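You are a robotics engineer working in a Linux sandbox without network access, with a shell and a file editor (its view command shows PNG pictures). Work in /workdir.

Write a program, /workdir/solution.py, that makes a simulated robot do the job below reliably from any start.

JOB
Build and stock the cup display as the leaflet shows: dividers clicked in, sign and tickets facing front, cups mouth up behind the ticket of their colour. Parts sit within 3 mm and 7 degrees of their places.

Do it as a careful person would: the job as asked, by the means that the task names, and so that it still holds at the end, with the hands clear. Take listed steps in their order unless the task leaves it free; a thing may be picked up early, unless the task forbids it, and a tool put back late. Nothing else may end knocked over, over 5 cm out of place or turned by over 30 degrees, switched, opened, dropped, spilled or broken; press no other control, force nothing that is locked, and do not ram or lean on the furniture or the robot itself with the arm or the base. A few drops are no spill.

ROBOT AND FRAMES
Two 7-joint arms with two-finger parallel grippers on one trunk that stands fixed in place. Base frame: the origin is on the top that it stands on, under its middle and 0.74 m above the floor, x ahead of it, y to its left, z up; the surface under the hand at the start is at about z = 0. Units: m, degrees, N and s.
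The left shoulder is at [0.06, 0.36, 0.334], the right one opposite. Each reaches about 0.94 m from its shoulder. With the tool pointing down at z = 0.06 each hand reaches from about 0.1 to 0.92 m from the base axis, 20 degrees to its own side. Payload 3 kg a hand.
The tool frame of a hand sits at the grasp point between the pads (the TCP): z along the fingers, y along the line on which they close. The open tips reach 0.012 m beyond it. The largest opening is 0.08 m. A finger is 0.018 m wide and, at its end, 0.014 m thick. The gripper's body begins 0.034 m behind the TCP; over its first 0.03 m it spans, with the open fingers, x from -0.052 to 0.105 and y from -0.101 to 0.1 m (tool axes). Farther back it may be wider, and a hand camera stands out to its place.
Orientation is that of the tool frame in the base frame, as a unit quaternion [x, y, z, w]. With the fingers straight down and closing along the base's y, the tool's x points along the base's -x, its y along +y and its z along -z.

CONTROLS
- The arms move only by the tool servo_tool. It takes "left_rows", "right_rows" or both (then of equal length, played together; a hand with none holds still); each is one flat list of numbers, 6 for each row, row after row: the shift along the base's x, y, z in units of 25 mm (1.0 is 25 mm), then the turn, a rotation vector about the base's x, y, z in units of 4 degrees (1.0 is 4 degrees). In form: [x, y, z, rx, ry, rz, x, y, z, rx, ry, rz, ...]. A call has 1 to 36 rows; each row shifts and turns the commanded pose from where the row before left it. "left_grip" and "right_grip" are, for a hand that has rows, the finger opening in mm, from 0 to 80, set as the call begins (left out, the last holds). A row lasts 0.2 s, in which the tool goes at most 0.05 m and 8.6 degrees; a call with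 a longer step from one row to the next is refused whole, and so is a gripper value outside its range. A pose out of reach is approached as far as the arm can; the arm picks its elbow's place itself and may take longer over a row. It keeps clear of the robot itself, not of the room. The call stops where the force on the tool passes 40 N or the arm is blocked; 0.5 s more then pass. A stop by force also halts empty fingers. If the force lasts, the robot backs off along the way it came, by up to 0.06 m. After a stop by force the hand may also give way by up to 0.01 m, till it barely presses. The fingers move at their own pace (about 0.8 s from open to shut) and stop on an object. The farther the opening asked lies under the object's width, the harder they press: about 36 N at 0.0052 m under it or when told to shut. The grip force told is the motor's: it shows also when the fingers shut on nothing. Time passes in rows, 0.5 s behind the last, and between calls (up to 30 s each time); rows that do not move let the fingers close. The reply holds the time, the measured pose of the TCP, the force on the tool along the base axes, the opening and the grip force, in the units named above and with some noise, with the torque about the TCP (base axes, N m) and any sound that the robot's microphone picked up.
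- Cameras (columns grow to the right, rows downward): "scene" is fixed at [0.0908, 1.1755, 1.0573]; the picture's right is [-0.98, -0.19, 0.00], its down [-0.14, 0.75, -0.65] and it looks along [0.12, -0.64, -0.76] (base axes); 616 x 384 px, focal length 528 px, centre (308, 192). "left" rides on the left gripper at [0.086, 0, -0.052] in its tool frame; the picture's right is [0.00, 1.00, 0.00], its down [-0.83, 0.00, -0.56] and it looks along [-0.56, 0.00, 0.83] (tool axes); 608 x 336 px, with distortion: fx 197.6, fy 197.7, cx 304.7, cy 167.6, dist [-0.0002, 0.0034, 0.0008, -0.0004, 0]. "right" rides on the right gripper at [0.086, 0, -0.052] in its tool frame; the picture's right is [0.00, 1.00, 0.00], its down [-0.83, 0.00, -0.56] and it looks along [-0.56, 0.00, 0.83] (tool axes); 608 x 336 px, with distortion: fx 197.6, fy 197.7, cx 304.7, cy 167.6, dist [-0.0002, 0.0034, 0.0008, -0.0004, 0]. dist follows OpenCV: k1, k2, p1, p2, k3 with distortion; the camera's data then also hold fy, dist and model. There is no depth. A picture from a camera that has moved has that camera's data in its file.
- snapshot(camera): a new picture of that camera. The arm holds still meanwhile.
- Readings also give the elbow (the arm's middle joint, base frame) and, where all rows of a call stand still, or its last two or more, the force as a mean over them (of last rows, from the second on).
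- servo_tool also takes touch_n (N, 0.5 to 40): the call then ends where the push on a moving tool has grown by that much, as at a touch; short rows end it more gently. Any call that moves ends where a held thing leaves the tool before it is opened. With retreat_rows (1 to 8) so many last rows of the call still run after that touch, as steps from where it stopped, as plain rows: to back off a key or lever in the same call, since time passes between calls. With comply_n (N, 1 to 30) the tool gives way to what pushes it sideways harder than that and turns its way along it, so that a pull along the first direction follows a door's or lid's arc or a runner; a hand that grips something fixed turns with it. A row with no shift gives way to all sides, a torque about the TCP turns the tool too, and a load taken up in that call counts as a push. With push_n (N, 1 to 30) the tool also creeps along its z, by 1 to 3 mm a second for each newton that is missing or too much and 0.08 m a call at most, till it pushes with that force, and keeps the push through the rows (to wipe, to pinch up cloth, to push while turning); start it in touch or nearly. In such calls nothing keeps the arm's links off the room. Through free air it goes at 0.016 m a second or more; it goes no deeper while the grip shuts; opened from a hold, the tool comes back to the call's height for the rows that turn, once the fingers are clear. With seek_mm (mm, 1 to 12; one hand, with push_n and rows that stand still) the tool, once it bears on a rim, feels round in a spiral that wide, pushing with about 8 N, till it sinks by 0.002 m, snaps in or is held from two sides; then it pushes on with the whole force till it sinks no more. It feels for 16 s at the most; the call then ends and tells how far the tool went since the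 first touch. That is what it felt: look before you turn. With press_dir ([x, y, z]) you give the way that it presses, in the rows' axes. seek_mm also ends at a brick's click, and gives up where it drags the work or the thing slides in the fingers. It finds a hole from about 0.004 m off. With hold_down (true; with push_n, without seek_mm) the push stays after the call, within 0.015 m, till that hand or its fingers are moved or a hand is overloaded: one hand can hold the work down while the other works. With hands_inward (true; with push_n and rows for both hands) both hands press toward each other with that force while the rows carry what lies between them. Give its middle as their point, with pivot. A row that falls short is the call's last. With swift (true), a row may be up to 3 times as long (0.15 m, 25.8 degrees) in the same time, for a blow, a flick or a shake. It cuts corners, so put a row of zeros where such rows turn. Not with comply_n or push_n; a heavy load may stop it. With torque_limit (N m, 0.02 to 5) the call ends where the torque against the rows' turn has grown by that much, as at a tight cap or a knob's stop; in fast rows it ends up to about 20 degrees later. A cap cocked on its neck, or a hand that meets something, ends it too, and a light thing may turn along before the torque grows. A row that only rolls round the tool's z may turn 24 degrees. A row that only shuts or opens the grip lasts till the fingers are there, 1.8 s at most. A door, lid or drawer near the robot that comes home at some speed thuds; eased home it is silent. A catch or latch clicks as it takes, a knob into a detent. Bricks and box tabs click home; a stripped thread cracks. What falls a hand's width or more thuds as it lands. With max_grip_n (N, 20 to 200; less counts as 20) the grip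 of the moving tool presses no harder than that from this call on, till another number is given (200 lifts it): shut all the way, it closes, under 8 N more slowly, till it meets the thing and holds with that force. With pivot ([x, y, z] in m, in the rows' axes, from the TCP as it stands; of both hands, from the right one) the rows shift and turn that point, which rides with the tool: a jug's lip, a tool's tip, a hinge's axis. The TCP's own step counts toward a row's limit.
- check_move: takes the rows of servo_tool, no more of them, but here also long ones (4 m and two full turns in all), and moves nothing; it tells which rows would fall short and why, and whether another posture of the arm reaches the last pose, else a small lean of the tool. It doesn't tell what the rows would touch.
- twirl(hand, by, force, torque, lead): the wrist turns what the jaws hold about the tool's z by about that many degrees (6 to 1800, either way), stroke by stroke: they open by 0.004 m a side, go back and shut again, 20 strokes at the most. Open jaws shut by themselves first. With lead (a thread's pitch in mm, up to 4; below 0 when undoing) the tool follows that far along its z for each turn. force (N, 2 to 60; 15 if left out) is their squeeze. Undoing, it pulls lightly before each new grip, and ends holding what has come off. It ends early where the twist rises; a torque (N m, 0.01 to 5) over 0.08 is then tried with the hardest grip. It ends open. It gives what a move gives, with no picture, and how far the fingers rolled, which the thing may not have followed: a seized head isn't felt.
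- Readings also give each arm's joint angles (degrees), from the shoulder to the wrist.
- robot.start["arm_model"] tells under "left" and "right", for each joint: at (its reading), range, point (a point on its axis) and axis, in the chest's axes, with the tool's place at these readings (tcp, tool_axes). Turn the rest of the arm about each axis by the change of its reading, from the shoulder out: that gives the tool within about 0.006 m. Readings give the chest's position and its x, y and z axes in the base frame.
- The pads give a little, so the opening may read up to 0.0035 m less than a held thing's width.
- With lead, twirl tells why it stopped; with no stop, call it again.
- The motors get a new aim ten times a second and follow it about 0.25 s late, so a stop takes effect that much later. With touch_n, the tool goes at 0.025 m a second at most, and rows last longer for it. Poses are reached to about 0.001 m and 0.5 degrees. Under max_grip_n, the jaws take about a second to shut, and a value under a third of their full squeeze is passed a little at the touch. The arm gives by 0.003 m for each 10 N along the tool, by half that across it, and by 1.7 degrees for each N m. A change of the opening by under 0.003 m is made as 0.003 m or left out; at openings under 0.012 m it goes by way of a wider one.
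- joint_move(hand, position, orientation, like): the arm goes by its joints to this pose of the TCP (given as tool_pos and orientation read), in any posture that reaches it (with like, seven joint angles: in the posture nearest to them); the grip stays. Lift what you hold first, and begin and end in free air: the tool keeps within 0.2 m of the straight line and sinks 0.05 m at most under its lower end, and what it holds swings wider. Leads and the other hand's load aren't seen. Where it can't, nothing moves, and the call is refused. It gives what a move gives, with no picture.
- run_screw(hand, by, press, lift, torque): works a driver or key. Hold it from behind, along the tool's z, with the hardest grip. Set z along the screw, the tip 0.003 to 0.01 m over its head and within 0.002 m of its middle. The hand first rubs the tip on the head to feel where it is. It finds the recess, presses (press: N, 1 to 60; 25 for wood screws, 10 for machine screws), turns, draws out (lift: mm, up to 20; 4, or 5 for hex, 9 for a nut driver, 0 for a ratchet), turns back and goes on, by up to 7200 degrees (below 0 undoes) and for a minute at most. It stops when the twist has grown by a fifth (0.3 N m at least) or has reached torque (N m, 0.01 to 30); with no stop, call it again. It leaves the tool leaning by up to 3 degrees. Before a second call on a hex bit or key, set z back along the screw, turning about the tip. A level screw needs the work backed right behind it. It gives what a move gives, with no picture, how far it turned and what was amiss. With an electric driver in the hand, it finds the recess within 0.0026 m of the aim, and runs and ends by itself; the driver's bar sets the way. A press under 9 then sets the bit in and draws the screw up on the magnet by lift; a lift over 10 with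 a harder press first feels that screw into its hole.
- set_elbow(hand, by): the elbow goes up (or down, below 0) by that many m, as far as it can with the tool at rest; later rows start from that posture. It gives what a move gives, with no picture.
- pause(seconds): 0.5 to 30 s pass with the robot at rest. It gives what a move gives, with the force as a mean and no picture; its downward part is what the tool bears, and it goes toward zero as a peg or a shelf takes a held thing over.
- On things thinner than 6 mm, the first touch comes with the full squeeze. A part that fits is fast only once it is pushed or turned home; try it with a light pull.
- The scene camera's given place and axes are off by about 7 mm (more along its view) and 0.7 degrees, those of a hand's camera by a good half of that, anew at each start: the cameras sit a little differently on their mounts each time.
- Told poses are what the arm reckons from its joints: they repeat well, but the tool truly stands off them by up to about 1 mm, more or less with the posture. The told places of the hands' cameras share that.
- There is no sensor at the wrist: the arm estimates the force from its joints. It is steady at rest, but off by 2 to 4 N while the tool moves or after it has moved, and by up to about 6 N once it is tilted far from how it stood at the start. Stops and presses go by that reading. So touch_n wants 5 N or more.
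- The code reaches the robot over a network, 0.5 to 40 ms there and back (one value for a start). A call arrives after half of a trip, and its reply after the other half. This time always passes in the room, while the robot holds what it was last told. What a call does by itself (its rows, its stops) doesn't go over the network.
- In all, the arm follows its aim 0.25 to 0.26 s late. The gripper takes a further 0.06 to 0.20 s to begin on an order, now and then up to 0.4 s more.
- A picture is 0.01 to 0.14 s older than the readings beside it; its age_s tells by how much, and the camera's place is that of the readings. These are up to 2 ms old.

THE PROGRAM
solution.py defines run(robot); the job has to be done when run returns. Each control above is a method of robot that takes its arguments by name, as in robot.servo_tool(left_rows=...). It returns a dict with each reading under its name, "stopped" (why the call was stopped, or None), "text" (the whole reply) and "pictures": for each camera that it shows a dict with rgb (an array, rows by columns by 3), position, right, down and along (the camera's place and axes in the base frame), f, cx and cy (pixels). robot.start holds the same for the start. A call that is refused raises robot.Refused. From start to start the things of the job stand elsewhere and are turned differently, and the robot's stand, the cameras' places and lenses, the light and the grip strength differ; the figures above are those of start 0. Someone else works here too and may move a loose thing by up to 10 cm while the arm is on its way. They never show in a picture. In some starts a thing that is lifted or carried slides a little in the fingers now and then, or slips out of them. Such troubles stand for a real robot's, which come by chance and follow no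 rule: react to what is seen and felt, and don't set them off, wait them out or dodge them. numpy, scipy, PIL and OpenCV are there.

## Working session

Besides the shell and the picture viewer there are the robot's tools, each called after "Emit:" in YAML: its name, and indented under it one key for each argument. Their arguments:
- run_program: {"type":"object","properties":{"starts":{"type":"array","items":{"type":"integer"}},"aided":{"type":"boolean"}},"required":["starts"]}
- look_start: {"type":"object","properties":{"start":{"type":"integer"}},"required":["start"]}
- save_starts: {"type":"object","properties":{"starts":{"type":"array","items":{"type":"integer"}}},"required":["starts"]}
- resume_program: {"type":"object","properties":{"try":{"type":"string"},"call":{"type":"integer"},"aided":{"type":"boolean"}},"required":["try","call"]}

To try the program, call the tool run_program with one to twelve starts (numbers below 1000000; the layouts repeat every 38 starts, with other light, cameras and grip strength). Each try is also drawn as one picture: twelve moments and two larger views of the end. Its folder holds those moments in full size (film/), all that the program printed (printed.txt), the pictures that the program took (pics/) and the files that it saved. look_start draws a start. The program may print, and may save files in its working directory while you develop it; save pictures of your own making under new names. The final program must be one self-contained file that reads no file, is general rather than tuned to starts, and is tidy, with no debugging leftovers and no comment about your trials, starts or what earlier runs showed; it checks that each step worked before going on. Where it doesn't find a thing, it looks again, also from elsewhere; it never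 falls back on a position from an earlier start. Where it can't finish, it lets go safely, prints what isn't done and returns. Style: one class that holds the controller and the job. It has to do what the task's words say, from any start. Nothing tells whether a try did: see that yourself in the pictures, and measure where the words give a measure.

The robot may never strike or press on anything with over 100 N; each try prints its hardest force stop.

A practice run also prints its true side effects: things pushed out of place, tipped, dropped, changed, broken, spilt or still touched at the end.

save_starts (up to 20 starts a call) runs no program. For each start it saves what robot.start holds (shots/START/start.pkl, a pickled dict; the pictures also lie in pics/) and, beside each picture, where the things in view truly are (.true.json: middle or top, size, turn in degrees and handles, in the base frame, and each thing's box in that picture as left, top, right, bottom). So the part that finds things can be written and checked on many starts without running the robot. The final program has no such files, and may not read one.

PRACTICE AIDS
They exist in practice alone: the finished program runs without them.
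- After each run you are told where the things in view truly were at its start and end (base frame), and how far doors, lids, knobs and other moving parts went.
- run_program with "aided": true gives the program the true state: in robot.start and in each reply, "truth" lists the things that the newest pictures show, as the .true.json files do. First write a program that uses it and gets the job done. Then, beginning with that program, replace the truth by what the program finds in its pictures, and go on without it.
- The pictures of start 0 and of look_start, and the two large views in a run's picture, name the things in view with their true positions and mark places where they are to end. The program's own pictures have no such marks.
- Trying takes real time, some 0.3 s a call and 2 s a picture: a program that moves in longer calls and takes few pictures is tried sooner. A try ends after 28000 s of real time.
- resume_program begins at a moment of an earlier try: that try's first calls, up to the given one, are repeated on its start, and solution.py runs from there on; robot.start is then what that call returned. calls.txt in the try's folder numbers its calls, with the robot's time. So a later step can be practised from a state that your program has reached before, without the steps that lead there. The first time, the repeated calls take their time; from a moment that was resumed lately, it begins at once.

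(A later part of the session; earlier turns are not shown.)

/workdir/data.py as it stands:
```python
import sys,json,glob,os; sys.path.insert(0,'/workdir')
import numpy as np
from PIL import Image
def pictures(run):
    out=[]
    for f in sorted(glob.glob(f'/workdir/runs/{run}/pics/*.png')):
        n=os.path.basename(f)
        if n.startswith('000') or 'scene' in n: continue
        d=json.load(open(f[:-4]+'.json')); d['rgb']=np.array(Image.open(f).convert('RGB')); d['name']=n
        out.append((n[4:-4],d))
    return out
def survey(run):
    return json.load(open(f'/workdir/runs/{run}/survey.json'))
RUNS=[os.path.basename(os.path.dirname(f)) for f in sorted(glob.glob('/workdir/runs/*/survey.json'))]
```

```bash
cd /workdir && cat src/g_handle.py src/h_insert.py src/i_job.py
```

```text
    # ------------------------------------------------------------ choosing a grasp

    def approach(self, hand, item, stages, clearance):
        """The posture above the last of some low tool poses, each with its opening, from which the hand reaches all."""
        key = (hand, id(item), *((np.round(tool, 4) + 0.0).tobytes() for tool, _ in stages), stages[0][1])
            if id(item) not in self.known:
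                self.known[id(item)] = np.array(self.solids(without=[item]))
            self.known[key] = self.search_approach(hand, stages, self.known[id(item)], LIFT[item.kind], clearance)

    def search_approach(self, hand, stages, solids, lift, clearance):
        gap = FAR
        for tool, opening in stages:
            spheres = hand_spheres(opening)
            centres = np.array([apply(shift(z=up) @ tool, spheres[:, :3]) for up in (0, 0.008, 0.02)])
            gap = min(gap, solid_gaps(centres, spheres[:, 3], solids).min() - clearance)
            if gap < 0 or solid_gaps(centres, spheres[:, 3], ROBOT_SOLIDS).min() < 0:
                return None
        poses = [tool for tool, _ in stages]
        poses += [shift(z=share * lift) @ poses[-1] for share in (0.5, 1)]
        found = self.posture_for(hand, poses, BODY_SPHERES, solids, -0.01, RAISED)
        if found:
            found.cost += np.exp(-gap / (2 * MM))
        return found

    def way_to_take(self, hand, item, hold):
        clearance = min(1 * MM, (hold.opening - hold.width) / 2 - 1.5 * MM) if upright(item) else -0.5 * MM
        return self.approach(hand, item, [(item.pose @ hold.pose, hold.opening)], clearance)

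    def way_to_leave(self, hand, item, hold, place):
        """The cheapest way to leave the part at the place: its end pose, its leading side and the posture above."""
        ways = []
        for end, side in itertools.product(alike(item.kind, place.pose), hold.sides if place.slotted else (0,)):
            stages = [(shift(z=hold.drop * abs(side)) @ end @ hold.pose, hold.release)]
            if side:
                entry = pitched(item.kind, side, 0, 0, 4 * MM, ENTRY_PITCH[item.kind])
                stages.append((end @ entry @ hold.pose, hold.width))
            way = self.approach(hand, item, stages, -0.5 * MM if hold.drop else 0.5 * MM)
            if way:
                ways.append(SimpleNamespace(hand=hand, hold=hold, end=end, side=side, joints=way.joints, cost=way.cost))
        return min(ways, key=lambda way: way.cost, default=None)

    def plan_transfer(self, item, place, bound=np.inf):
        """The cheapest way in which one hand takes an upright part and leaves it at the place."""
        best = None
        for hold, hand in itertools.product(grasps_from_above(item.kind) if upright(item) else (), HANDS):
            if hold.cost + 1.0 > bound:
                break
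            leave = self.way_to_leave(hand, item, hold, place)
            take = leave and hold.cost + leave.cost < bound and self.way_to_take(hand, item, hold)
            if take and hold.cost + take.cost + leave.cost < bound:
                bound = hold.cost + take.cost + leave.cost
                best = SimpleNamespace(item=item, place=place, hand=hand, hold=hold, joints=take.joints,
                                       meeting=None, leave=leave, cost=bound)
        return best

    def plan_meeting(self, giver, first, second):
        """Where in the air, and in which postures, one hand can pass a part to the other."""
        taker, solids = OTHER[giver], self.solids() + [LOW_THINGS]
        back, wrist = shift(z=-BACK_OFF), np.array([(0, 0, -0.12, 0.01)])
        for pose in meeting_poses(giver, first, second):
            give = self.posture_for(giver, [pose @ first.pose @ back, pose @ first.pose],
                                    hand_spheres(first.opening), solids, TRAVEL_MARGIN, RAISED)
            take = give and self.posture_for(taker, [pose @ second.pose, pose @ second.pose @ back],
                                             wrist, solids, TRAVEL_MARGIN, give.joints)
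            if take and give.cost + take.cost < 2.5:
                return SimpleNamespace(give=give.joints, take=take.joints)
        return None

    def plan_handover(self, item, place, bound=np.inf):
        """A way in which one hand picks up a fallen part and the other takes it over by its top."""
        if upright(item):
            return None
        takes = [(hand, hold, self.way_to_take(hand, item, hold))
                 for hold, hand in itertools.product(grasps_when_fallen(item), HANDS)]
        takes = sorted((take for take in takes if take[2]), key=lambda take: take[1].cost + take[2].cost)
        for hand, first, take in takes:
            cost = first.cost + take.cost
            for second in grasps_from_above(item.kind) if cost < bound else ():
                leave = hands_apart(first, second) and self.way_to_leave(OTHER[hand], item, second, place)
                meeting = leave and self.plan_meeting(hand, first, second)
                if meeting:
                    return SimpleNamespace(item=item, place=place, hand=hand, hold=first, joints=take.joints,
                                           meeting=meeting, leave=leave, cost=cost)
        return None

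    def resting_spots(self, item):
        """Clear spots in and around the tray on which a part can stand for a while."""
        spots = [(x, y, SEAT) for y in LANES.values() for x in (-0.03, 0.03)]
        spots += [(x, y, 0) for x, y in ((0.15, -0.08), (0.15, 0), (0, -0.18), (0, 0.18), (0.08, 0.2), (0, 0.25))]
        others = self.solids(without=[item])[1:]
        for (x, y, z), yaw in itertools.product(spots, (0, 90, 180, 270)):
            pose = self.tray.pose @ planar(x, y, yaw, z + SIZE[item.kind][2] / 2)
            spheres = part_spheres(item.kind, shift(z=0.02) @ pose)
            if solid_gaps(spheres[:, :3], spheres[:, 3], others).min() > 10 * MM:
                yield SimpleNamespace(pose=pose, slotted=False)

    def plan_regrasp(self, item, place, bound=np.inf):
        """A way to stand a part on a spot from which it can be taken anew and brought to its place."""
        best, pose = None, item.pose
        for spot in self.resting_spots(item) if upright(item) else ():
            item.pose = spot.pose
            second = self.plan_transfer(item, place, bound - 1.0)
            item.pose = pose
            first = second and self.plan_transfer(item, spot, bound - second.cost)
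            if first:
                best, bound = first, first.cost + second.cost - 0.3
                best.cost += second.cost
        return best

    def ways_to_take(self, item):
        for hold, hand in itertools.product(grasps_from_above(item.kind), HANDS):
            way = self.way_to_take(hand, item, hold)
            if way and way.cost < 3:
                yield SimpleNamespace(item=item, hand=hand, hold=hold, joints=way.joints)

    def move_stand(self, stand, pose):
        """Notes that a rack or holder now stands elsewhere, with the parts in it."""
        for item in self.things:
            if item.stand is stand:
                item.pose = pose @ inverse(stand.pose) @ item.pose
        stand.pose, self.known = pose, {}

    def plan_drag(self, rack):
        """If a card is out of reach, a way to draw the rack a little by another, so that all are within reach."""
        cards = [item for item in self.things if item.stand is rack]
        self.known, here = {}, rack.pose
        reachable = [card for card in cards if next(self.ways_to_take(card), None)]
        if len(reachable) in (0, len(cards)):
            return None
        handles = [way for card in reachable for way in itertools.islice(self.ways_to_take(card), 4)]
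        others, plan = self.solids(without=[rack, *cards])[1:], None
        for distance, angle in itertools.product((0.025, 0.04), (0, 40, -40, 75, -75, 110)):
            step = apply(turn("z", angle), (distance, 0, 0)) + rack.home[:3, 3] - here[:3, 3]
            spheres = part_spheres("rack", frame(step) @ here)
            if not plan and solid_gaps(spheres[:, :3], spheres[:, 3], others).min() > 3 * MM:
                self.move_stand(rack, frame(step) @ here)
                if all(next(self.ways_to_take(card), None) for card in cards):
                    plan = next((way for way in handles if self.way_to_take(way.hand, way.item, way.hold)), None)
                if plan:
                    plan.step = step
                self.move_stand(rack, here)
        return plan

    def plan_next(self, kind):
        """The plan for the next part of a kind. The middle lane's card never goes in last, for want of room."""
        places = [place for place in self.places if place.kind == kind and not place.item]
        if kind in ("stop", "ticket") and len(places) == 2:
            places = [place for place in places if place.lane == 0] or places
        if kind == "divider":
            places = places[:1]
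        loose = [item for item in self.things if item.kind == kind and not item.place]
        self.known = {}
        for planner, good_enough in ((self.plan_transfer, 2), (self.plan_handover, 2), (self.plan_regrasp, 6)):
            best = None
            if planner == self.plan_regrasp:
                middle = np.mean([item.pose[:3, 3] for item in loose] or [np.zeros(3)], 0)
                loose.sort(key=lambda item: norm(item.pose[:3, 3] - middle))
            for place, item in itertools.product(places, loose):
                if item.colour == place.colour and not (best and best.cost < good_enough):
                    best = planner(item, place, best.cost if best else np.inf) or best
            if best:
                return best
        raise RuntimeError(f"no way to bring a {kind} to its place")

    # ------------------------------------------------------------ taking and leaving

    def grip(self, hand, item, hold):
        """Shuts the fingers on a part. False if they end at another width than its own."""
        self.set_opening(hand, 0, max_grip_n=hold.force)
        self.load[hand] = SimpleNamespace(item=item, hold=hold, pose=inverse(hold.pose))
        if not self.holds(hand):
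            self.load[hand] = None
            self.set_opening(hand, hold.opening)
        return bool(self.load[hand])

    def holds(self, hand):
        width = self.load[hand].hold.width
        return max(width - 12 * MM, width / 2) < self.opening(hand) < width + 2.5 * MM

    def check_load(self, hand):
        if not self.holds(hand):
            item, self.load[hand] = self.load[hand].item, None
            self.things = [other for other in self.things if other is not item]
            raise RuntimeError(f"a {item.kind} slipped out of the {hand} hand")

    def rise(self, hand, height):
        self.servo(hand, shift(z=min(height, 0.02)) @ self.aim[hand], pace=5 * MM)
        if height > 0.02:
            self.servo(hand, shift(z=height - 0.02) @ self.aim[hand])

    def reach_down(self, hand, tool, hold):
        """Lowers the open hand round a part. Where the fingers have little room, they feel for the gap."""
        narrow = hold.opening - hold.width < 4 * MM
        for aside in np.array([0, 1.2, -1.2, 2.4, -2.4, 0.6, -0.6, 1.8, -1.8, 3.3, -3.3] if narrow else [0]) * MM:
            goal = tool @ shift(y=aside)
            if not self.servo(hand, shift(z=0.02 if narrow else 0.035) @ goal, touch_n=12):
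                return False
            self.servo(hand, goal, touch_n=5 if narrow else 8, pace=3 * MM)
            if norm(self.tool(hand)[:3, 3] - goal[:3, 3]) < 2.5 * MM:
                return True
            if not self.now["stopped"]:
                return False
            self.rise(hand, 4 * MM)
        return False

    def take_hold(self, plan):
        hand, item, hold = plan.hand, plan.item, plan.hold
        self.trouble = item.pose[:2, 3]
        self.park(OTHER[hand])
        self.set_opening(hand, hold.opening)
        self.travel(hand, plan.joints)
        self.look_again(hand, item)
        if not (self.reach_down(hand, item.pose @ hold.pose, hold) and self.grip(hand, item, hold)):
            self.rise(hand, LIFT[item.kind])
            raise RuntimeError(f"the {hand} hand missed a {item.kind}")

    def pick(self, plan):
        self.take_hold(plan)
        self.rise(plan.hand, LIFT[plan.item.kind])
        self.check_load(plan.hand)

    def drag(self, plan):
        hand, rack = plan.hand, plan.item.stand
        self.take_hold(plan)
        start = self.tool(hand)[:3, 3]
        self.servo(hand, frame(plan.step) @ self.aim[hand], touch_n=12, pace=4 * MM)
        self.move_stand(rack, frame((self.tool(hand)[:3, 3] - start) * (1, 1, 0)) @ rack.pose)
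        self.set_opening(hand, plan.hold.release)
        self.load[hand] = None
        self.rise(hand, LIFT[plan.item.kind])

    def hand_over(self, plan):
        giver, taker, second = plan.hand, plan.leave.hand, plan.leave.hold
        self.travel(giver, plan.meeting.give)
        self.check_load(giver)
        self.set_opening(taker, second.opening)
        self.travel(taker, plan.meeting.take)
        tool = self.tool(giver) @ self.load[giver].pose @ second.pose
        taken = self.servo(taker, tool, touch_n=8, pace=5 * MM) and self.grip(taker, plan.item, second)
        leaving = giver if taken else taker
        if taken:
            self.set_opening(giver, plan.hold.opening)
            self.load[giver] = None
        self.servo(leaving, self.aim[leaving] @ shift(z=-BACK_OFF), pace=0.01)
        self.park(leaving)
        if not taken:
            raise RuntimeError(f"the {taker} hand missed the {plan.item.kind} in the other hand")

    def insert(self, hand, end, side):
        """Sets one lower corner into the slot, slides it to the slot's end, levels the part and lowers it."""
        load = self.load[hand]
        kind, pitch = load.item.kind, ENTRY_PITCH[load.item.kind]

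        def lead(*offsets, **options):
            return self.servo(hand, end @ pitched(kind, side, *offsets) @ inverse(load.pose), **options)

        def felt():
            return slot_offsets(kind, side, inverse(end) @ self.tool(hand) @ load.pose)

        self.heard.clear()
        if not lead(-ENTRY_INSET, 0, -20 * MM, pitch, touch_n=12):
            raise RuntimeError(f"the {kind} met something above its slot")
        if not lead(-ENTRY_INSET, 0, 4 * MM, pitch, touch_n=5, pace=1.5 * MM):
            rim = felt()[2]
            self.servo(hand, rest=10, push_n=8, seek_mm=4, press_dir=[0, 0, -1])
            if felt()[2] < rim + 2 * MM:
                raise RuntimeError(f"the {kind} did not find its slot")
        along, across, sink = felt()
        sink = min(sink - 0.5 * MM, 4 * MM)
        lead(along, across, sink, pitch, pace=2 * MM)
        lead(6 * MM, across, sink, pitch, touch_n=5, pace=1 * MM)
        along, across, _ = felt()
        lead(along + 0.2 * MM, across, sink, 0, pace=2 * MM)
        bottom = SLOT_DEPTH - load.hold.drop if load.hold.drop else SLOT_DEPTH + 6 * MM
        lead(along - 0.2 * MM, across, bottom, 0, touch_n=8, pace=1.5 * MM)
        if kind == "divider":
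            seat = felt()[2]
            for depth in np.arange(6, 13, 2) * MM:
                if not self.heard:
                    lead(along - 0.2 * MM, across, seat + depth, 0, pace=2 * MM, rest=1)
            lead(along - 0.2 * MM, across, felt()[2], 0, pace=2 * MM)

    def set_down(self, hand, end):
        tool = end @ inverse(self.load[hand].pose)
        if not self.servo(hand, shift(z=0.02) @ tool, touch_n=8, pace=0.01):
            raise RuntimeError("the part met something above its place")
        self.servo(hand, shift(z=-0.7 * MM) @ tool, touch_n=5, pace=2 * MM, rest=1)

    def put(self, plan):
        leave, item = plan.leave, plan.item
        hand = leave.hand
        self.travel(hand, leave.joints)
        self.trouble = leave.end[:2, 3]
        self.check_load(hand)
        self.check_hold(hand)
        if leave.side:
            self.insert(hand, leave.end, leave.side)
        else:
            self.set_down(hand, leave.end)
        self.check_load(hand)
        self.set_opening(hand, leave.hold.release)
        self.load[hand], item.pose, item.stand = None, leave.end, None
        self.rise(hand, LIFT[item.kind])
        self.check_placed(hand, item)
        if any(plan.place is place for place in self.places):
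            plan.place.item, item.place = item, plan.place

    def carry_out(self, plan):
        self.pick(plan)
        if plan.meeting:
            self.hand_over(plan)
        self.put(plan)

    # ------------------------------------------------------------ the job

    def do_step(self, kind):
        setbacks = 0
        while any(place.kind == kind and not place.item for place in self.places):
            try:
                drag = kind in ("stop", "ticket") and self.plan_drag(self.rack)
                if drag:
                    self.drag(drag)
                self.carry_out(self.plan_next(kind))
            except RuntimeError as setback:
                print(f"Trying again: {setback}.")
                setbacks += 1
                if setbacks > 3:
                    raise
                self.recover()

    def run(self):
        self.survey()
        for kind in KIT:
            self.do_step(kind)
        for hand in HANDS:
            self.park(hand)
```

```bash
cd /workdir && cat dev.py probe.py build.sh sight.py mont.py
```

```text
# ======== development only
import time as _time, pickle as _pickle, traceback as _tb
np.set_printoptions(suppress=True,linewidth=200)
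_LOG=None
def log(*a):
    global _LOG
    if _LOG is None: _LOG=open('log.txt','w')
    _LOG.write(' '.join(str(x) for x in a)+'\n'); _LOG.flush()
def mm(v): return (np.asarray(v)*1000).round(1)
def extra(s): return [l[:90] for l in s.now['text'].split('\n') if not l.startswith(('left_','right_','time_s','chest','left joints','right joints','stop'))]
def show(s,h,tag=''):
    d,r=step_between(s.aim[h],s.tool(h))
    log(tag,h[0],mm(s.tool(h)[:3,3]),'e',mm(d),r.round(1),'F',np.round(s.now[h+'_ft_force']).astype(int),'w',mm(s.opening(h)),(s.now['stopped'] or '')[:110],extra(s) or '')
def truth_of(reply):
    T=reply.get('truth',[]); return T['things'] if isinstance(T,dict) else T
def truth_things(T):
    out=[]
    for t in T:
        n=t['name'];c=t['centre'];col=next((k for k in LANES if k in n),None); it=None
        if 'divider' in n: it=thing('divider',planar(c[0],c[1],t['yaw']+90,c[2])@turn('x',t['tilt']*(t['tilt']>45)))
        elif 'front stop' in n: it=thing('stop',planar(c[0],c[1],t['yaw']+180,c[2]))
        elif 'price ticket' in n: it=thing('ticket',planar(c[0],c[1],t['yaw']+180,c[2]),col)
        elif n=='header sign': it=thing('sign',planar(c[0],c[1],t['yaw']+180,c[2]))
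        elif n.startswith('small') and n.endswith('cup'): it=thing('cup',planar(c[0],c[1],0,c[2]),col)
        if it: it.raw=(t['yaw'],t['tilt']); out.append(it)
    return out
def hdesc(h):
    h=SimpleNamespace(**vars(h))
    z=h.pose[:3,2]
    return f"w{h.width*1000:.0f} lean{np.degrees(np.arccos(min(1,-z[2]))):.0f} at{mm(h.pose[:3,3]).astype(int).tolist()} op{h.opening*1000:.0f}".replace(', ',',')
def desc(p):
    if not p: return None
    return f"{p.item.kind} {p.item.colour or ''} {mm(p.item.pose[:2,3])} {p.hand[0]} {hdesc(p.hold)}"+(f" -> {hdesc(p.leave.hold)}" if p.meeting else '')+f" to {mm(p.leave.end[:2,3])} side{p.leave.side} c{p.cost:.1f}"
def camera_pose(position,azimuth,lean):
    return frame(position)@turn('z',azimuth)@turn('y',34-lean)@DOWN@shift(*-CAMERA[:3,3])
def trace():
    "log every low servo call"
    old=CupDisplay.servo
    def servo(s,hand,*poses,**k):
        r=old(s,hand,*poses,**k); c=getattr(s,'ctx',None)
        if c:
            end,side=c; L=s.load[hand]; P=inverse(end)@s.tool(hand)@L.pose
            log('   ',mm(slot_offsets(L.item.kind,side,P)),'rot',Rotation.from_matrix(P[:3,:3]).as_rotvec(degrees=True).round(1),'F',(end[:3,:3].T@s.now[hand+'_ft_force']).round().astype(int),'w',mm(s.opening(hand)),'seek' if 'seek_mm' in k else '',(s.now['stopped'] or '')[29:60],[e for e in extra(s) if 'heard' in e] or '')
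        elif s.now['stopped'] or extra(s): show(s,hand,'  !')
        return r
    CupDisplay.servo=servo
    ins=CupDisplay.insert
    def insert(s,hand,end,side):
        s.ctx=(end,side)
        try: return ins(s,hand,end,side)
        finally: s.ctx=None
    CupDisplay.insert=insert
    co=CupDisplay.carry_out
    def carry_out(s,p):
        log(f"[{s.now['time_s']:.0f}s {_time.time()-T0:.0f}r]",desc(p)); return co(s,p)
    CupDisplay.carry_out=carry_out
T0=_time.time()
def complete(things):
    "fill in the rack, the holder and cards missing from the truth"
    t=next((t for t in things if t.kind=='ticket'),None)
    if t is None: return things
    R=t.pose@shift(-{'green':1,'red':0,'yellow':-1}[t.colour]*.068,-.024); R[2,3]=0
    new=[thing('ticket',R@shift(k*.068,.024,.023),c) for c,k in (('green',1),('red',0),('yellow',-1))]+[thing('stop',R@shift(k*.068,-.024,.03)) for k in (1,0,-1)]
    keep=[]
    for t in things+new:
        if not any(o.kind==t.kind and norm(o.pose[:3,3]-t.pose[:3,3])<.006 for o in keep): keep.append(t)
    keep.append(thing('rack',R))
    for t in keep:
        if t.kind in('stop','ticket') and np.abs(apply(inverse(R),t.pose[:3,3])[:2]).tolist()<[.08,.03] and abs(apply(inverse(R),t.pose[:3,3])[1])<.03: t.stand=keep[-1]
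    for t in things:
        if t.kind=='sign': H=t.pose.copy(); H[2,3]=0; keep.append(thing('holder',H)); break
    return keep
SEEN={}
_look=CupDisplay.look
def look(s,h):
    class R:
        def snapshot(_,camera):
            r=robot.snapshot(camera=camera); s.truth=truth_things(truth_of(r))
            for t in truth_of(r): SEEN[(t['name'],tuple(t['centre']))]=t
            return r
    robot,s.robot=s.robot,R()
    try: v=_look(s,h)
    finally: s.robot=robot
    META.append(dict(h=h,opening=v.opening,pose=v.pose.tolist(),tag=getattr(s,'tag',''),load=s.load[h] and (s.load[h].item.kind,s.load[h].item.colour,s.load[h].pose.tolist()),
                     things=[(t.kind,t.colour,t.pose.tolist(),bool(t.place)) for t in s.things],truth=[(t.kind,t.colour,t.pose.tolist(),t.raw) for t in s.truth]))
    return v
META=[]
def dump():
    import json; json.dump(META,open('meta.json','w'))
def nearest(seen,item,pos):
    c=[t for t in seen if t.kind==item.kind and t.colour==item.colour]
    return min(c,key=lambda t:norm(t.pose[:3,3]-pos),default=None)
def err(seen,item,P=None):
    P=item.pose if P is None else P; t=nearest(seen,item,P[:3,3])
    if not t or norm(t.pose[:3,3]-P[:3,3])>.03: return None,'?'
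    d=P[:3,:3].T@(t.pose[:3,3]-P[:3,3]); return norm(d),f"{mm(d).tolist()} y{(yaw_of(t.pose)-yaw_of(P)+90)%180-90 if item.kind!='cup' else 0:.0f} t{t.raw[1]}".replace(', ',',')
def wrap(name,after,tag=None):
    old=getattr(CupDisplay,name)
    def f(s,*a,**k):
        s.tag=name; r=old(s,*a,**k); after(s,*a); return r
    setattr(CupDisplay,name,f)
def after_survey(s):
    T=truth_things(SEEN.values()); E=[err(T,t) for t in s.things if t.kind in KIT]
    log('SURVEY tray',mm(s.tray.pose[:2,3]),'%.2f'%yaw_of(s.tray.pose),'missing',s.missing(),'maxerr',mm(max(e for e,_ in E if e is not None)),'unmatched',sum(e is None for e,_ in E),'fixtures',len(s.fixtures),'lying',sum(t.kind=='divider' and not upright(t) for t in s.things),f"{s.now['time_s']:.0f}s {_time.time()-T0:.0f}r")
    if LEAFLET:
        x,y=sightings(s.look_from([looking_at(.49,s.tray.pose[1,3])]),'leaflet',(.45,-.6),BENCH[1],1)[0].pose[:2,3]
        for dy,z in ((.05,.19),(-.15,.07),(.15,.07)):
            s.look_from([shift(x+z*.53-.02*0,y+dy,z)@looking_at(0,0,0,55,.2)])
def after_again(s,h,item): log('  seen',err(s.truth,item)[1])
def after_hold(s,h):
    L=s.load[h]; s.look(h); e,t=err(s.truth,L.item,s.tool(h)@L.pose); log('  held',t,'tilt %.0f'%np.degrees(np.arccos(min(1,(s.tool(h)@L.pose)[2,2]))),'w',mm(s.opening(h)),'SLID' if e and e>.003 else '')
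def after_placed(s,h,item):
    s.look(h); e,t=err(s.truth,item); log('  placed',t,'BAD' if e and e>.0025 else ''); dump()
CupDisplay.look=look
wrap('survey',after_survey); wrap('look_again',after_again); wrap('check_hold',after_hold); wrap('check_placed',after_placed)
_rec=CupDisplay.recover
def recover(s):
    log('  RECOVER',_tb.format_exc().splitlines()[-1],[h for h in s.heard]); s.tag='recover'; SEEN.clear(); old=list(s.things); _rec(s); dump()
    for t in truth_things(SEEN.values()):
        e,d=err(old,t) if False else (min((norm(o.pose[:3,3]-t.pose[:3,3]) for o in old if o.kind==t.kind),default=1),0)
        if e>.004: log('    truth',t.kind,t.colour,mm(t.pose[:3,3]),t.raw,'off',mm(e))
    log('    missing',s.missing())
CupDisplay.recover=recover
trace()
def run(robot):
    global LEAFLET
    s=CupDisplay(robot); LEAFLET=True
    try:
        s.survey()
        for kind in KIT:
            try: s.do_step(kind)
            except RuntimeError as e: log('GIVE UP',kind,e)
    except BaseException: log('CRASH',_tb.format_exc()[-700:])
    dump(); log('end',s.now['time_s'],round(_time.time()-T0))
#!/bin/bash
# build.sh [extra files] -> solution.py
cd /workdir; cat src/[a-y]_*.py "$@" > solution.py
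from data import *
from solution import *
import solution as S
def views_of(run,mounts=None):
    mounts=mounts or {h:np.eye(4) for h in HANDS}
    V=[]
    for h,d in pictures(run):
        v=view_of(h,d,mounts[h],.08,hand_spheres(.08)); v.rgb=d['rgb']; v.name=d['name']; V.append(v)
    return V
def overlay(v,sets,sc=2,crop=None,gain=1.5):
    im=cv2.resize(np.clip(v.rgb*gain,0,255).astype(np.uint8),None,fx=sc,fy=sc,interpolation=cv2.INTER_CUBIC); allp=[]
    for e,pose in sets:
        m=match(v,e,pose,.002)
        if not m: continue
        p=project(v,apply(pose,m.points)); allp.append(p)
        for q,n,w,o in zip(p,m.normals,m.weight,m.offset):
            t=n[::-1]*(1,-1)*.7; f=lambda a:tuple(np.round(((a+.5)*sc-.5)*16).astype(int))
            cv2.line(im,f(q-t),f(q+t),(0,255,0) if w>.4 and abs(o)<1.3 else (255,0,255),1,cv2.LINE_AA,4)
    if crop:
        c=np.vstack(allp).mean(0) if allp else np.array([304,168]); c=np.clip(c,np.array(crop)/2,np.array([608,336])-np.array(crop)/2)
        x,y=((c-np.array(crop)/2)*sc).astype(int); im=im[y:y+crop[1]*sc,x:x+crop[0]*sc]
    return im[::-1,::-1]
def save(ims,cols,name='/workdir/tmp/m.png'):
    ims=list(ims); ims+=[ims[0]*0]*(-len(ims)%cols)
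    Image.fromarray(np.vstack([np.hstack(ims[i:i+cols]) for i in range(0,len(ims),cols)])).save(name)
import pickle
def cal(run):
    V=views_of(run); calibrated(V); e=looks('tray').edges
    c=candidates(V,e,(.1,-.6),(.6,.8),np.arange(-20,21,2),1); M,tray=calibrated(V,fitted(V,e,c[0][1])); return V,M,tray
def line_offsets(samples):
    "samples: (view, edges, pose); mean outward offset in mm of each model line"
    acc={}
    for v,e,p in samples:
        m=match(v,e,p,.003)
        if not m: continue
        err,own,_=misfit(m,p); E=e[m.seen]
        for r,er,o,w in zip(E,err,own,m.weight):
            t=r[TANGENT]; key=tuple(((r[POINT]-t*dot(r[POINT],t))*1000).round(0)+0.)+tuple(np.abs(t).round(0))
            acc.setdefault(key,[]).append(np.r_[er,w,o[:3]])
    for k,a in sorted(acc.items()):
        a=np.array(a)
        if len(a)>20: print([int(x) for x in k],len(a),'w%.2f'%a[:,1].mean(),mm(robust_step(a[:,2:],a[:,0],a[:,1]/len(a)*30,np.full(3,.003**-2),np.zeros(3),1.)))
import sys
from PIL import Image, ImageDraw
# mont.py out cols scale rot files...  (file:x0,y0,x1,y1 crops)
out,cols,sc,rot=sys.argv[1],int(sys.argv[2]),float(sys.argv[3]),int(sys.argv[4])
ims=[]
for f in sys.argv[5:]:
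    c=None
    if ':' in f: f,c=f.split(':'); c=[int(x) for x in c.split(',')]
    im=Image.open(f).convert('RGB')
    if c: im=im.crop(c)
    if rot: im=im.rotate(rot,expand=True)
    im=im.resize((int(im.width*sc),int(im.height*sc)),Image.BICUBIC)
    ImageDraw.Draw(im).text((3,3),f.split('/')[-1][:-4],fill=(255,255,0))
    ims.append(im)
w=max(i.width for i in ims);h=max(i.height for i in ims)
o=Image.new('RGB',(w*cols,h*((len(ims)+cols-1)//cols)))
for k,i in enumerate(ims): o.paste(i,((k%cols)*w,(k//cols)*h))
o.save(out)
```

```bash
cd /workdir && cut -c1-150 runs/030_start3/log.txt | head -50; echo ....; cut -c1-130 runs/030_start14/log.txt | head -64
```

```text
SURVEY tray [302.2 128.4] -0.02 missing [] maxerr 2.7 unmatched 1 fixtures 101 lying 1 72s 104r
[102s 140r] divider  [299.1 387.9] r w4 lean0 at[-25,0,14] op20 to [302.1  23.4] side-1 c1.9
  seen [-0.2,1.9,0.0] y0 t0
  RECOVER RuntimeError: the right arm was stopped on its way []
CRASH was stopped on its way

During handling of the above exception, another exception occurred:

Traceback (most recent call last):
  File "solution.py", line 1656, in run
    try: s.do_step(kind)
         ~~~~~~~~~^^^^^^
  File "solution.py", line 1516, in do_step
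    self.recover()
    ~~~~~~~~~~~~^^
  File "solution.py", line 1643, in recover
    log('  RECOVER',_tb.format_exc().splitlines()[-1],[h for h in s.heard]); s.tag='recover'; SEEN.clear(); old=list(s.things); _rec(s); dump()
                                                                                                                                ~~~~^^^
  File "solution.py", line 1180, in recover
    raise SystemExit
SystemExit

end 127.1 173
....
SURVEY tray [302.1 129.1] -0.12 missing [] maxerr 1.5 unmatched 1 fixtures 103 lying 0 65s 103r
[96s 133r] divider  [349.  459.8] l w4 lean12 at[25,0,14] op20 to [301.9  24.1] side1 c1.3
  seen ?
  held ? tilt 7 w 3.5 
    [ -3.9  -0.1 -20.2] rot [-0.1  6.6  0.1] F [-1  1  0] w 3.5   
    [-4.1 -0.4  4.4] rot [-0.1  6.6  0.2] F [-1  1  0] w 3.5   
    [-4.2 -0.6  4.2] rot [-0.1  6.6  0.1] F [-1  1  0] w 3.5   
    [ 2.  -0.4  4.4] rot [-0.   7.   0.1] F [-2  2  0] w 3.5  : the force on the tool changed 
    [ 2.1 -0.4  3.3] rot [-0.1 -0.2  0.1] F [-2  2  0] w 3.5   
    [ 1.8  0.5 11.3] rot [-0.  -0.2  0. ] F [-2  3  2] w 3.5   the force on the tool changed  
    [ 1.8  0.6 12.4] rot [ 0.  -0.3  0.1] F [-5 11 18] w 3.5   ['heard: snap']
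    [ 1.7  0.8 12.3] rot [ 0.  -0.4  0.1] F [-2 10  3] w 3.5   
  placed ? 
[134s 198r] divider  [311.3 417.3] l w4 lean24 at[25,0,14] op20 to [302.   94.1] side1 c1.4
  seen [-1.0,1.5,0.0] y0 t0
  held [-0.6,0.2,-0.9] y0 t6 tilt 6 w 3.5 
    [ -3.8  -0.  -20.3] rot [ 0.1  6.5 -0.1] F [1 2 0] w 3.5   
    [-4.1  0.4  4.6] rot [ 0.2  6.5 -0. ] F [-1  1  1] w 3.5   
    [-4.   0.2  4.3] rot [ 0.1  6.4 -0.1] F [-1  1  1] w 3.5   
    [1.9 0.7 4.4] rot [ 0.2  6.9 -0. ] F [-2  2  1] w 3.5  : the force on the tool changed 
    [ 2.  -0.1  3.3] rot [-0.  -0.3 -0.1] F [-4  1  1] w 3.5   
    [ 1.8  0.7 10.7] rot [-0.  -0.3  0. ] F [-2  1  2] w 3.5   the force on the tool changed  
    [ 2.3  0.3 12.3] rot [-0.1  0.2  0. ] F [-6  3 18] w 3.5   
    [ 2.3  0.1 12.2] rot [-0.1  0.1  0. ] F [-9  4 25] w 3.5   
    [ 1.8  0.7 12.7] rot [-0.1 -0.1  0. ] F [-12   7  30] w 3.5   ['heard: snap']
    [ 1.8  0.8 12.5] rot [-0.1 -0.2  0. ] F [-4  4  2] w 3.5   
  placed [-0.0,0.9,0.0] y0 t0 
[173s 255r] divider  [317.5 376.3] r w4 lean0 at[25,0,14] op20 to [302.2 164.1] side1 c1.0
  seen [1.6,1.4,0.0] y-0 t0
  held [0.1,0.1,-0.6] y0 t6 tilt 7 w 3.5 
    [ -3.7  -0.5 -20. ] rot [ 0.1  6.5 -0.2] F [ 2  2 -2] w 3.5   
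    [-4.3  0.1  3.9] rot [ 0.1  6.5 -0.2] F [ 2  2 -1] w 3.5   
    [-4.3  0.2  3.8] rot [ 0.1  6.5 -0.2] F [ 2  2 -1] w 3.5   
    [ 0.1 -0.1  3.4] rot [ 0.1  6.5 -0.2] F [2 2 0] w 3.5  : the force on the tool changed 
    [0.4 0.3 2.9] rot [ 0.1 -0.2  0.2] F [0 2 1] w 3.5   
    [ 0.3  0.8 11.5] rot [ 0.1 -0.1  0.2] F [2 2 2] w 3.5  ): the force on the tool change 
    [ 0.4  0.7 12.4] rot [-0.1  0.3 -0.1] F [ 1  0 13] w 3.5   
    [ 0.3  0.9 12.6] rot [-0.   0.3 -0.1] F [ 2  0 15] w 3.5   
    [ 0.4  1.  12.5] rot [-0.1  0.1 -0.1] F [ 0 -2 20] w 3.5   
    [ 0.4  1.3 12.4] rot [-0.  0.  0.] F [-1 -5 25] w 3.5   
    [ 0.5  0.3 12.1] rot [0.1 0.  0.1] F [4 5 0] w 3.5   
  placed [0.8,0.9,1.0] y0 t0 
[216s 327r] divider  [278.3 310.8] r w4 lean0 at[25,0,14] op20 to [302.3 234.1] side1 c0.4
  seen [-0.0,1.1,0.0] y0 t0
  held [0.0,0.5,-0.3] y0 t7 tilt 6 w 3.5 
    [ -3.8   0.2 -19.6] rot [-0.   6.4  0. ] F [2 3 0] w 3.5   
    [-3.3 -0.   4. ] rot [-0.   6.4  0. ] F [ 3  0 -2] w 3.5   
    [-3.3 -0.1  3.9] rot [-0.   6.4 -0.1] F [ 3  0 -3] w 3.5   
    [0.5 0.2 3.9] rot [-0.   6.5  0. ] F [ 2  0 -2] w 3.5  : the force on the tool changed 
    [0.8 0.  3.2] rot [0.2 0.2 0. ] F [ 2  1 -1] w 3.5   
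    [ 0.7  0.8 12.4] rot [-0.1  0.3  0.1] F [2 1 0] w 3.5  ): the force on the tool change 
    [ 1.   1.2 12.3] rot [ 0.2 -0.1 -0.1] F [ 1 -2 10] w 3.5   
    [ 0.5  0.7 12.6] rot [ 0.2 -0.6 -0.1] F [-1 -5 15] w 3.5   ['heard: snap']
    [ 0.5  0.5 12.6] rot [ 0.1 -0.6 -0.1] F [ 3  4 -2] w 3.5   
  placed [0.7,0.9,0.0] y0 t0 
[250s 377r] stop  [192.6 -56.1] r w5 lean0 at[0,0,18] op21 to [226.2 199.2] side1 c1.2
  seen [1.6,0.2,0.0] y0 t0
  held [2.0,0.7,0.1] y0 t7 tilt 7 w 4.7 
    [ -3.8  -0.3 -19.6] rot [-0.1  6.6 -0.2] F [ 1 -1  1] w 4.7   
    [-4.1 -0.9  4.4] rot [-0.1  6.6 -0.2] F [ 2 -1  0] w 4.7   
    [-4.1 -0.9  4.2] rot [-0.1  6.6 -0.2] F [ 2 -1  0] w 4.7   
    [-0.4 -0.8  4.7] rot [-0.   6.6 -0.2] F [0 0 0] w 4.7  : the force on the tool changed 
    [-0.1 -1.   2.5] rot [-0.1 -0.2 -0. ] F [ 2 -1 -1] w 4.7   
    [-0.3 -1.   2.9] rot [-0.1 -0.1 -0. ] F [ 1 -1  0] w 4.7  : the force on the tool changed 
```

```bash
cd /workdir && tail -5 runs/030_start3/calls.txt | cut -c1-250; cat runs/030_start3/printed.txt | head; sed -n 65,200p runs/030_start14/log.txt | cut -c1-125 | grep -v "^    \[.*rot.*w [0-9.]*   $" | head -70
```

```text
83 119.6 s servo_tool
84 121.9 s servo_tool
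85 122.8 s servo_tool
86 124.5 s joint_move
87 127.1 s joint_move
Trying again: the right arm was stopped on its way.
  placed [0.8,-0.8,0.0] y0 t0 
[281s 424r] stop  [ 183.4 -124.1] r w5 lean24 at[0,0,18] op21 to [226.1 129.2] side-1 c1.5
  seen [1.0,-0.8,0.0] y0 t0
  held [1.7,-0.0,-0.5] y0 t6 tilt 7 w 4.7 
    [ 1.4 -0.6  4.1] rot [-0.3 -6.9  0.3] F [ 2 -1  0] w 4.7  : the force on the tool changed 
    [ 1.5 -0.2 12.5] rot [ 0.2  0.4 -0.1] F [ 1 -1  1] w 4.7  : the force on the tool changed 
  placed [0.8,-0.9,0.0] y0 t0 
[312s 470r] stop  [ 174.7 -191.3] l w5 lean0 at[0,0,18] op21 to [225.9  59.2] side-1 c1.4
  seen [0.5,1.1,0.0] y0 t0
  held [0.5,0.0,-0.1] y0 t6 tilt 6 w 4.7 
    [0.7 0.3 2.4] rot [-0.1 -6.6 -0. ] F [0 0 0] w 4.7   the force on the tool changed  
    [ 0.2 -0.4 12.9] rot [ 0.1 -0.2  0.1] F [1 0 1] w 4.7   the force on the tool changed  
  placed [-0.2,-0.1,0.0] y0 t0 
[351s 536r] ticket green [145.1 -49.7] l w52 lean0 at[0,0,17] op54 to [203.9  59.3] side-1 c2.5
  seen [0.1,2.0,0.0] y0 t0
  held [-0.0,1.8,0.5] y-0 t7 tilt 7 w 51.5 
    [-3.6  0.6  1.4] rot [ 0.1 -6.5  0. ] F [0 1 1] w 51.5  : the force on the tool changed 
    [-1.   7.1 20.3] rot [ 1.  -6.9 -0.7] F [1 1 2] w 51.5 seek : it sank and bears again, or i 
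  placed ? 
[405s 611r] ticket yellow [ 129.2 -184.3] l w52 lean35 at[0,0,17] op54 to [204.1 129.3] side-1 c4.4
  RECOVER RuntimeError: the left arm refused a move []
    truth ticket green [171.  53.   3.] (-90.0, 90) off 39.6
    missing []
[470s 697r] ticket yellow [ 128.2 -185.2] l w52 lean35 at[0,-4,20] op54 to [204.1 129.3] side-1 c5.2
  seen [0.8,0.4,0.0] y-0 t0
  held [-0.4,0.8,0.2] y-0 t7 tilt 6 w 51.1 
    [ 0.8 -0.7  2.9] rot [ 0.2 -6.5  0. ] F [4 0 1] w 51.1   the force on the tool changed  
  placed [-0.3,-0.9,0.0] y0 t0 
[514s 747r] ticket red [ 136.6 -117.3] r w52 lean0 at[0,0,17] op64 to [204.2 199.3] side1 c2.6
  seen [1.4,-0.5,0.0] y-0 t0
  held [-0.1,-1.2,0.4] y0 t6 tilt 7 w 51.5 
    [0.7 0.3 3.9] rot [0.2 6.8 0. ] F [ 0 -3  0] w 51.5  : the force on the tool changed 
  placed [-0.3,-0.8,0.0] y0 t0 
[560s 809r] cup red [ 450.9 -254.9] r w3 lean8 at[-7,26,29] op15 to [267.2 199.2] side0 c0.9
  seen [1.7,1.1,0.0] y0 t0
  held [0.4,-0.1,-0.1] y0 t0 tilt 0 w 3.9 
  placed [0.2,-0.1,0.0] y0 t0 
[589s 858r] cup yellow [ 334.8 -250.8] r w3 lean8 at[19,19,29] op15 to [267.1 129.2] side0 c1.1
  seen [1.0,1.4,0.0] y0 t0
  held [0.0,0.5,-0.9] y0 t0 tilt 0 w 3.1 
  placed [-0.5,0.7,0.0] y0 t0 
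[616s 894r] cup green [349.6 -52.7] l w3 lean8 at[-7,26,29] op15 to [266.9  59.2] side0 c1.0
  seen [-0.4,1.0,0.0] y0 t0
  held [0.0,0.1,-0.3] y0 t0 tilt 0 w 3.9 
  placed [0.1,0.1,0.0] y0 t0 
[646s 932r] cup red [ 349.5 -140.6] l w3 lean8 at[-7,26,29] op15 to [337.2 199. ] side0 c0.8
  seen [-0.2,1.0,0.0] y0 t0
  held [0.3,0.0,-2.9] y0 t0 tilt 0 w 2.7 
  ! l [363.1 191.4  67.8] e [0. 0. 0.] [0. 0. 0.] F [-1  1  1] w 2.3 stopped in row 11 (left hand): the force on the tool cha
  placed [0.1,-0.2,0.0] y0 t0 
[676s 973r] cup yellow [474.7 -36. ] l w3 lean8 at[-7,26,29] op15 to [337.1 129. ] side0 c0.6
  seen [-0.6,1.3,0.0] y0 t0
  held [0.4,0.4,-0.2] y0 t0 tilt 0 w 2.7 
  ! l [363.4 121.3  64.9] e [0. 0. 0.] [0. 0. 0.] F [0 0 2] w 2.7 stopped in row 12 (left hand): the force on the tool change
  placed [0.0,-0.1,0.0] y0 t0 
[705s 1010r] cup green [ 449.6 -157.9] l w3 lean8 at[-7,26,29] op15 to [336.9  59. ] side0 c0.5
  seen [-0.2,1.3,0.0] y0 t0
  held [-0.3,-0.2,0.1] y0 t1 tilt 0 w 3.5 
  ! l [363.7  51.6  65. ] e [0. 0. 0.] [0. 0. 0.] F [0 0 1] w 3.5 stopped in row 12 (left hand): the force on the tool change
  placed [-0.0,0.1,0.0] y0 t0 
[735s 1045r] sign  [512.8 378.6] l w4 lean0 at[-70,0,60] op20 to [383.1 128.9] side-1 c0.4
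  seen [0.5,1.2,0.0] y-0 t2
  held [-0.4,-0.3,-0.4] y-0 t4 tilt 4 w 3.5 
    [ 2.8 -0.6  3.9] rot [ 0.  -5.   0.4] F [ 3  1 -1] w 3.5   the force on the tool changed  
    [ 3.6 -0.8 12.1] rot [-0.1  0.4 -0. ] F [1 1 1] w 3.5  : the force on the tool changed 
  placed [1.1,2.1,0.0] y0 t2 
end 766.5 1085
```

```bash
cd /workdir && for s in 12 17; do echo == $s; grep -E "^\[|held|placed|RECOVER|seek|snap|truth|missing" runs/030_start$s/log.txt | cut -c1-112 | head -64; done
```

```text
== 12
SURVEY tray [302.7  30.3] -0.13 missing ['ticket'] maxerr 1.8 unmatched 1 fixtures 71 lying 2 113s 183r
[154s 218r] divider  [259.4 203.1] r w4 lean0 at[25,0,14] op20 to [302.4 -74.7] side1 c1.0
  held [-1.0,-0.1,-0.9] y0 t7 tilt 7 w 3.7 
    [ 1.9 -0.  15.6] rot [ 0.1 -0.2 -0.1] F [-4 -8 24] w 3.7   ['heard: snap']
  placed [0.6,-0.3,0.0] y0 t0 
[195s 281r] divider  [276.5 258.3] r w4 lean0 at[25,0,14] op20 to [302.6  -4.7] side1 c0.5
  held [-1.2,-0.1,-11.1] y0 t6 tilt 7 w 3.2 SLID
    [-12.4   2.5   4. ] rot [-0.1  6.3  1.4] F [ 0 -3  7] w 3.2 seek  
  RECOVER RuntimeError: the divider did not find its slot []
    log('  RECOVER',_tb.format_exc().splitlines()[-1],[h for h in s.heard]); s.tag='recover'; SEEN.clear(); old=
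== 17
SURVEY tray [302.5 128.6] -0.12 missing [] maxerr 2.8 unmatched 1 fixtures 90 lying 0 67s 100r
[98s 136r] divider  [267.4 407.2] l w4 lean0 at[25,0,14] op20 to [302.3  23.6] side1 c1.8
  held [-1.5,0.4,-0.2] y0 t7 tilt 7 w 3.6 
  placed [0.7,1.4,1.0] y0 t0 
[147s 211r] divider  [282.  481.1] l w4 lean0 at[25,0,14] op20 to [302.4  93.6] side1 c1.9
  held ? tilt 6 w 3.6 
    [ 1.   0.9 16.7] rot [ 0.  -0.2  0. ] F [-5 11 26] w 3.6   ['heard: snap']
  placed ? 
[200s 295r] divider  [252.6 352. ] r w4 lean0 at[25,0,14] op20 to [302.6 163.6] side1 c1.1
  held [0.0,-0.0,0.2] y-0 t6 tilt 7 w 3.6 
  placed [-0.6,1.4,1.0] y0 t0 
[244s 356r] divider  [245.9 295.2] r w4 lean0 at[25,0,14] op20 to [302.7 233.6] side1 c0.5
  held [0.3,-0.2,-0.2] y0 t6 tilt 7 w 3.6 
  placed [-0.7,1.4,1.0] y0 t0 
[285s 412r] stop  [ 147.9 -128.6] r w5 lean0 at[0,0,18] op21 to [226.6 198.8] side1 c1.7
  held [1.6,-0.4,-0.6] y0 t6 tilt 6 w 4.4 
  placed [1.2,-0.4,0.0] y0 t0 
[325s 468r] stop  [131.2 -62.7] l w5 lean24 at[0,0,18] op21 to [226.5 128.8] side1 c1.8
  held [-0.2,0.5,-0.7] y0 t7 tilt 7 w 4.8 
  placed [1.2,-0.5,0.0] y0 t0 
[364s 522r] stop  [ 165.  -193.8] l w5 lean0 at[0,0,18] op21 to [226.4  58.8] side-1 c1.1
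  held [0.9,-0.6,-0.1] y-0 t7 tilt 7 w 4.8 
  placed [0.2,0.4,0.0] y0 t0 
[395s 580r] ticket red [ 102.4 -140.1] l w52 lean0 at[0,0,17] op54 to [204.6 198.8] side-1 c3.2
  held [0.4,1.2,-0.1] y-1 t7 tilt 7 w 51.2 
    [-4.2 -2.2  7.9] rot [ 0.5 -7.7 -0.6] F [0 3 2] w 51.2 seek : it sank and bears again, or i 
  placed [1.2,0.6,0.0] y0 t0 
[457s 661r] ticket yellow [ 119.9 -206.8] l w52 lean30 at[0,0,17] op64 to [204.5 128.8] side-1 c3.2
  held [0.5,1.1,0.1] y0 t7 tilt 7 w 51.2 
  placed [1.2,0.5,0.0] y0 t0 
[496s 713r] ticket green [ 86.4 -75. ] l w5 lean12 at[0,0,13] op21 to [332.4  58.6] side0 c3.3
  held [2.3,-0.4,-0.1] y0 t0 tilt 0 w 4.4 
  placed [3.4,-0.4,0.0] y0 t0 BAD
[532s 749r] ticket green [332.4  58.6] r w52 lean0 at[0,0,17] op64 to [204.4  58.8] side-1 c1.5
  held [-0.1,-2.3,0.1] y0 t7 tilt 7 w 51.2 
    [ 0.  -0.3 13.4] rot [ 0.  -6.3  0.2] F [0 1 2] w 51.6 seek ): it sank and bears again, or  
  placed [1.2,-0.6,0.0] y0 t0 
[578s 825r] cup red [ 439.2 -237.6] r w3 lean8 at[-7,26,29] op15 to [267.6 198.7] side0 c0.9
  held [-0.3,-0.3,0.6] y0 t1 tilt 0 w 3.2 
  placed [-1.3,-0.3,0.0] y0 t0 
[608s 868r] cup yellow [ 275.5 -218.6] l w3 lean8 at[19,19,29] op15 to [267.5 128.7] side0 c1.2
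  held [-0.3,-0.1,-0.4] y0 t1 tilt 0 w 3.2 
  placed [-0.5,-0.3,0.0] y0 t0 
[642s 908r] cup green [ 447.6 -112.7] l w3 lean8 at[-7,26,29] op15 to [267.4  58.7] side0 c0.6
  held [-1.1,-0.5,-0.1] y0 t1 tilt 0 w 3.2 
  placed [-0.1,-0.4,0.0] y0 t0 
[671s 942r] cup red [251.6 -51.7] l w3 lean8 at[-7,26,29] op15 to [337.6 198.6] side0 c0.9
  held [-0.5,-0.9,0.3] y0 t1 tilt 0 w 3.6 
  placed [-1.4,-0.4,0.0] y0 t0 
[702s 981r] cup yellow [448.8 -12.8] l w3 lean8 at[-7,26,29] op15 to [337.5 128.6] side0 c0.6
  held [-0.9,-0.2,-0.1] y0 t1 tilt 0 w 2.8 
  placed [-1.5,-0.3,0.0] y0 t0 
[731s 1015r] cup green [350.1 -53.4] l w3 lean8 at[-7,26,29] op15 to [337.4  58.6] side0 c0.5
  held [-0.6,-0.7,-0.4] y0 t1 tilt 0 w 3.2 
  placed [-1.1,-1.0,0.0] y0 t0 
[760s 1044r] sign  [432.8 399.2] l w4 lean0 at[-70,0,60] op20 to [383.5 128.5] side-1 c0.7
  held [0.3,-0.1,-0.5] y0 t4 tilt 5 w 3.6 
  placed [0.5,-5.5,0.0] y0 t5 BAD
```

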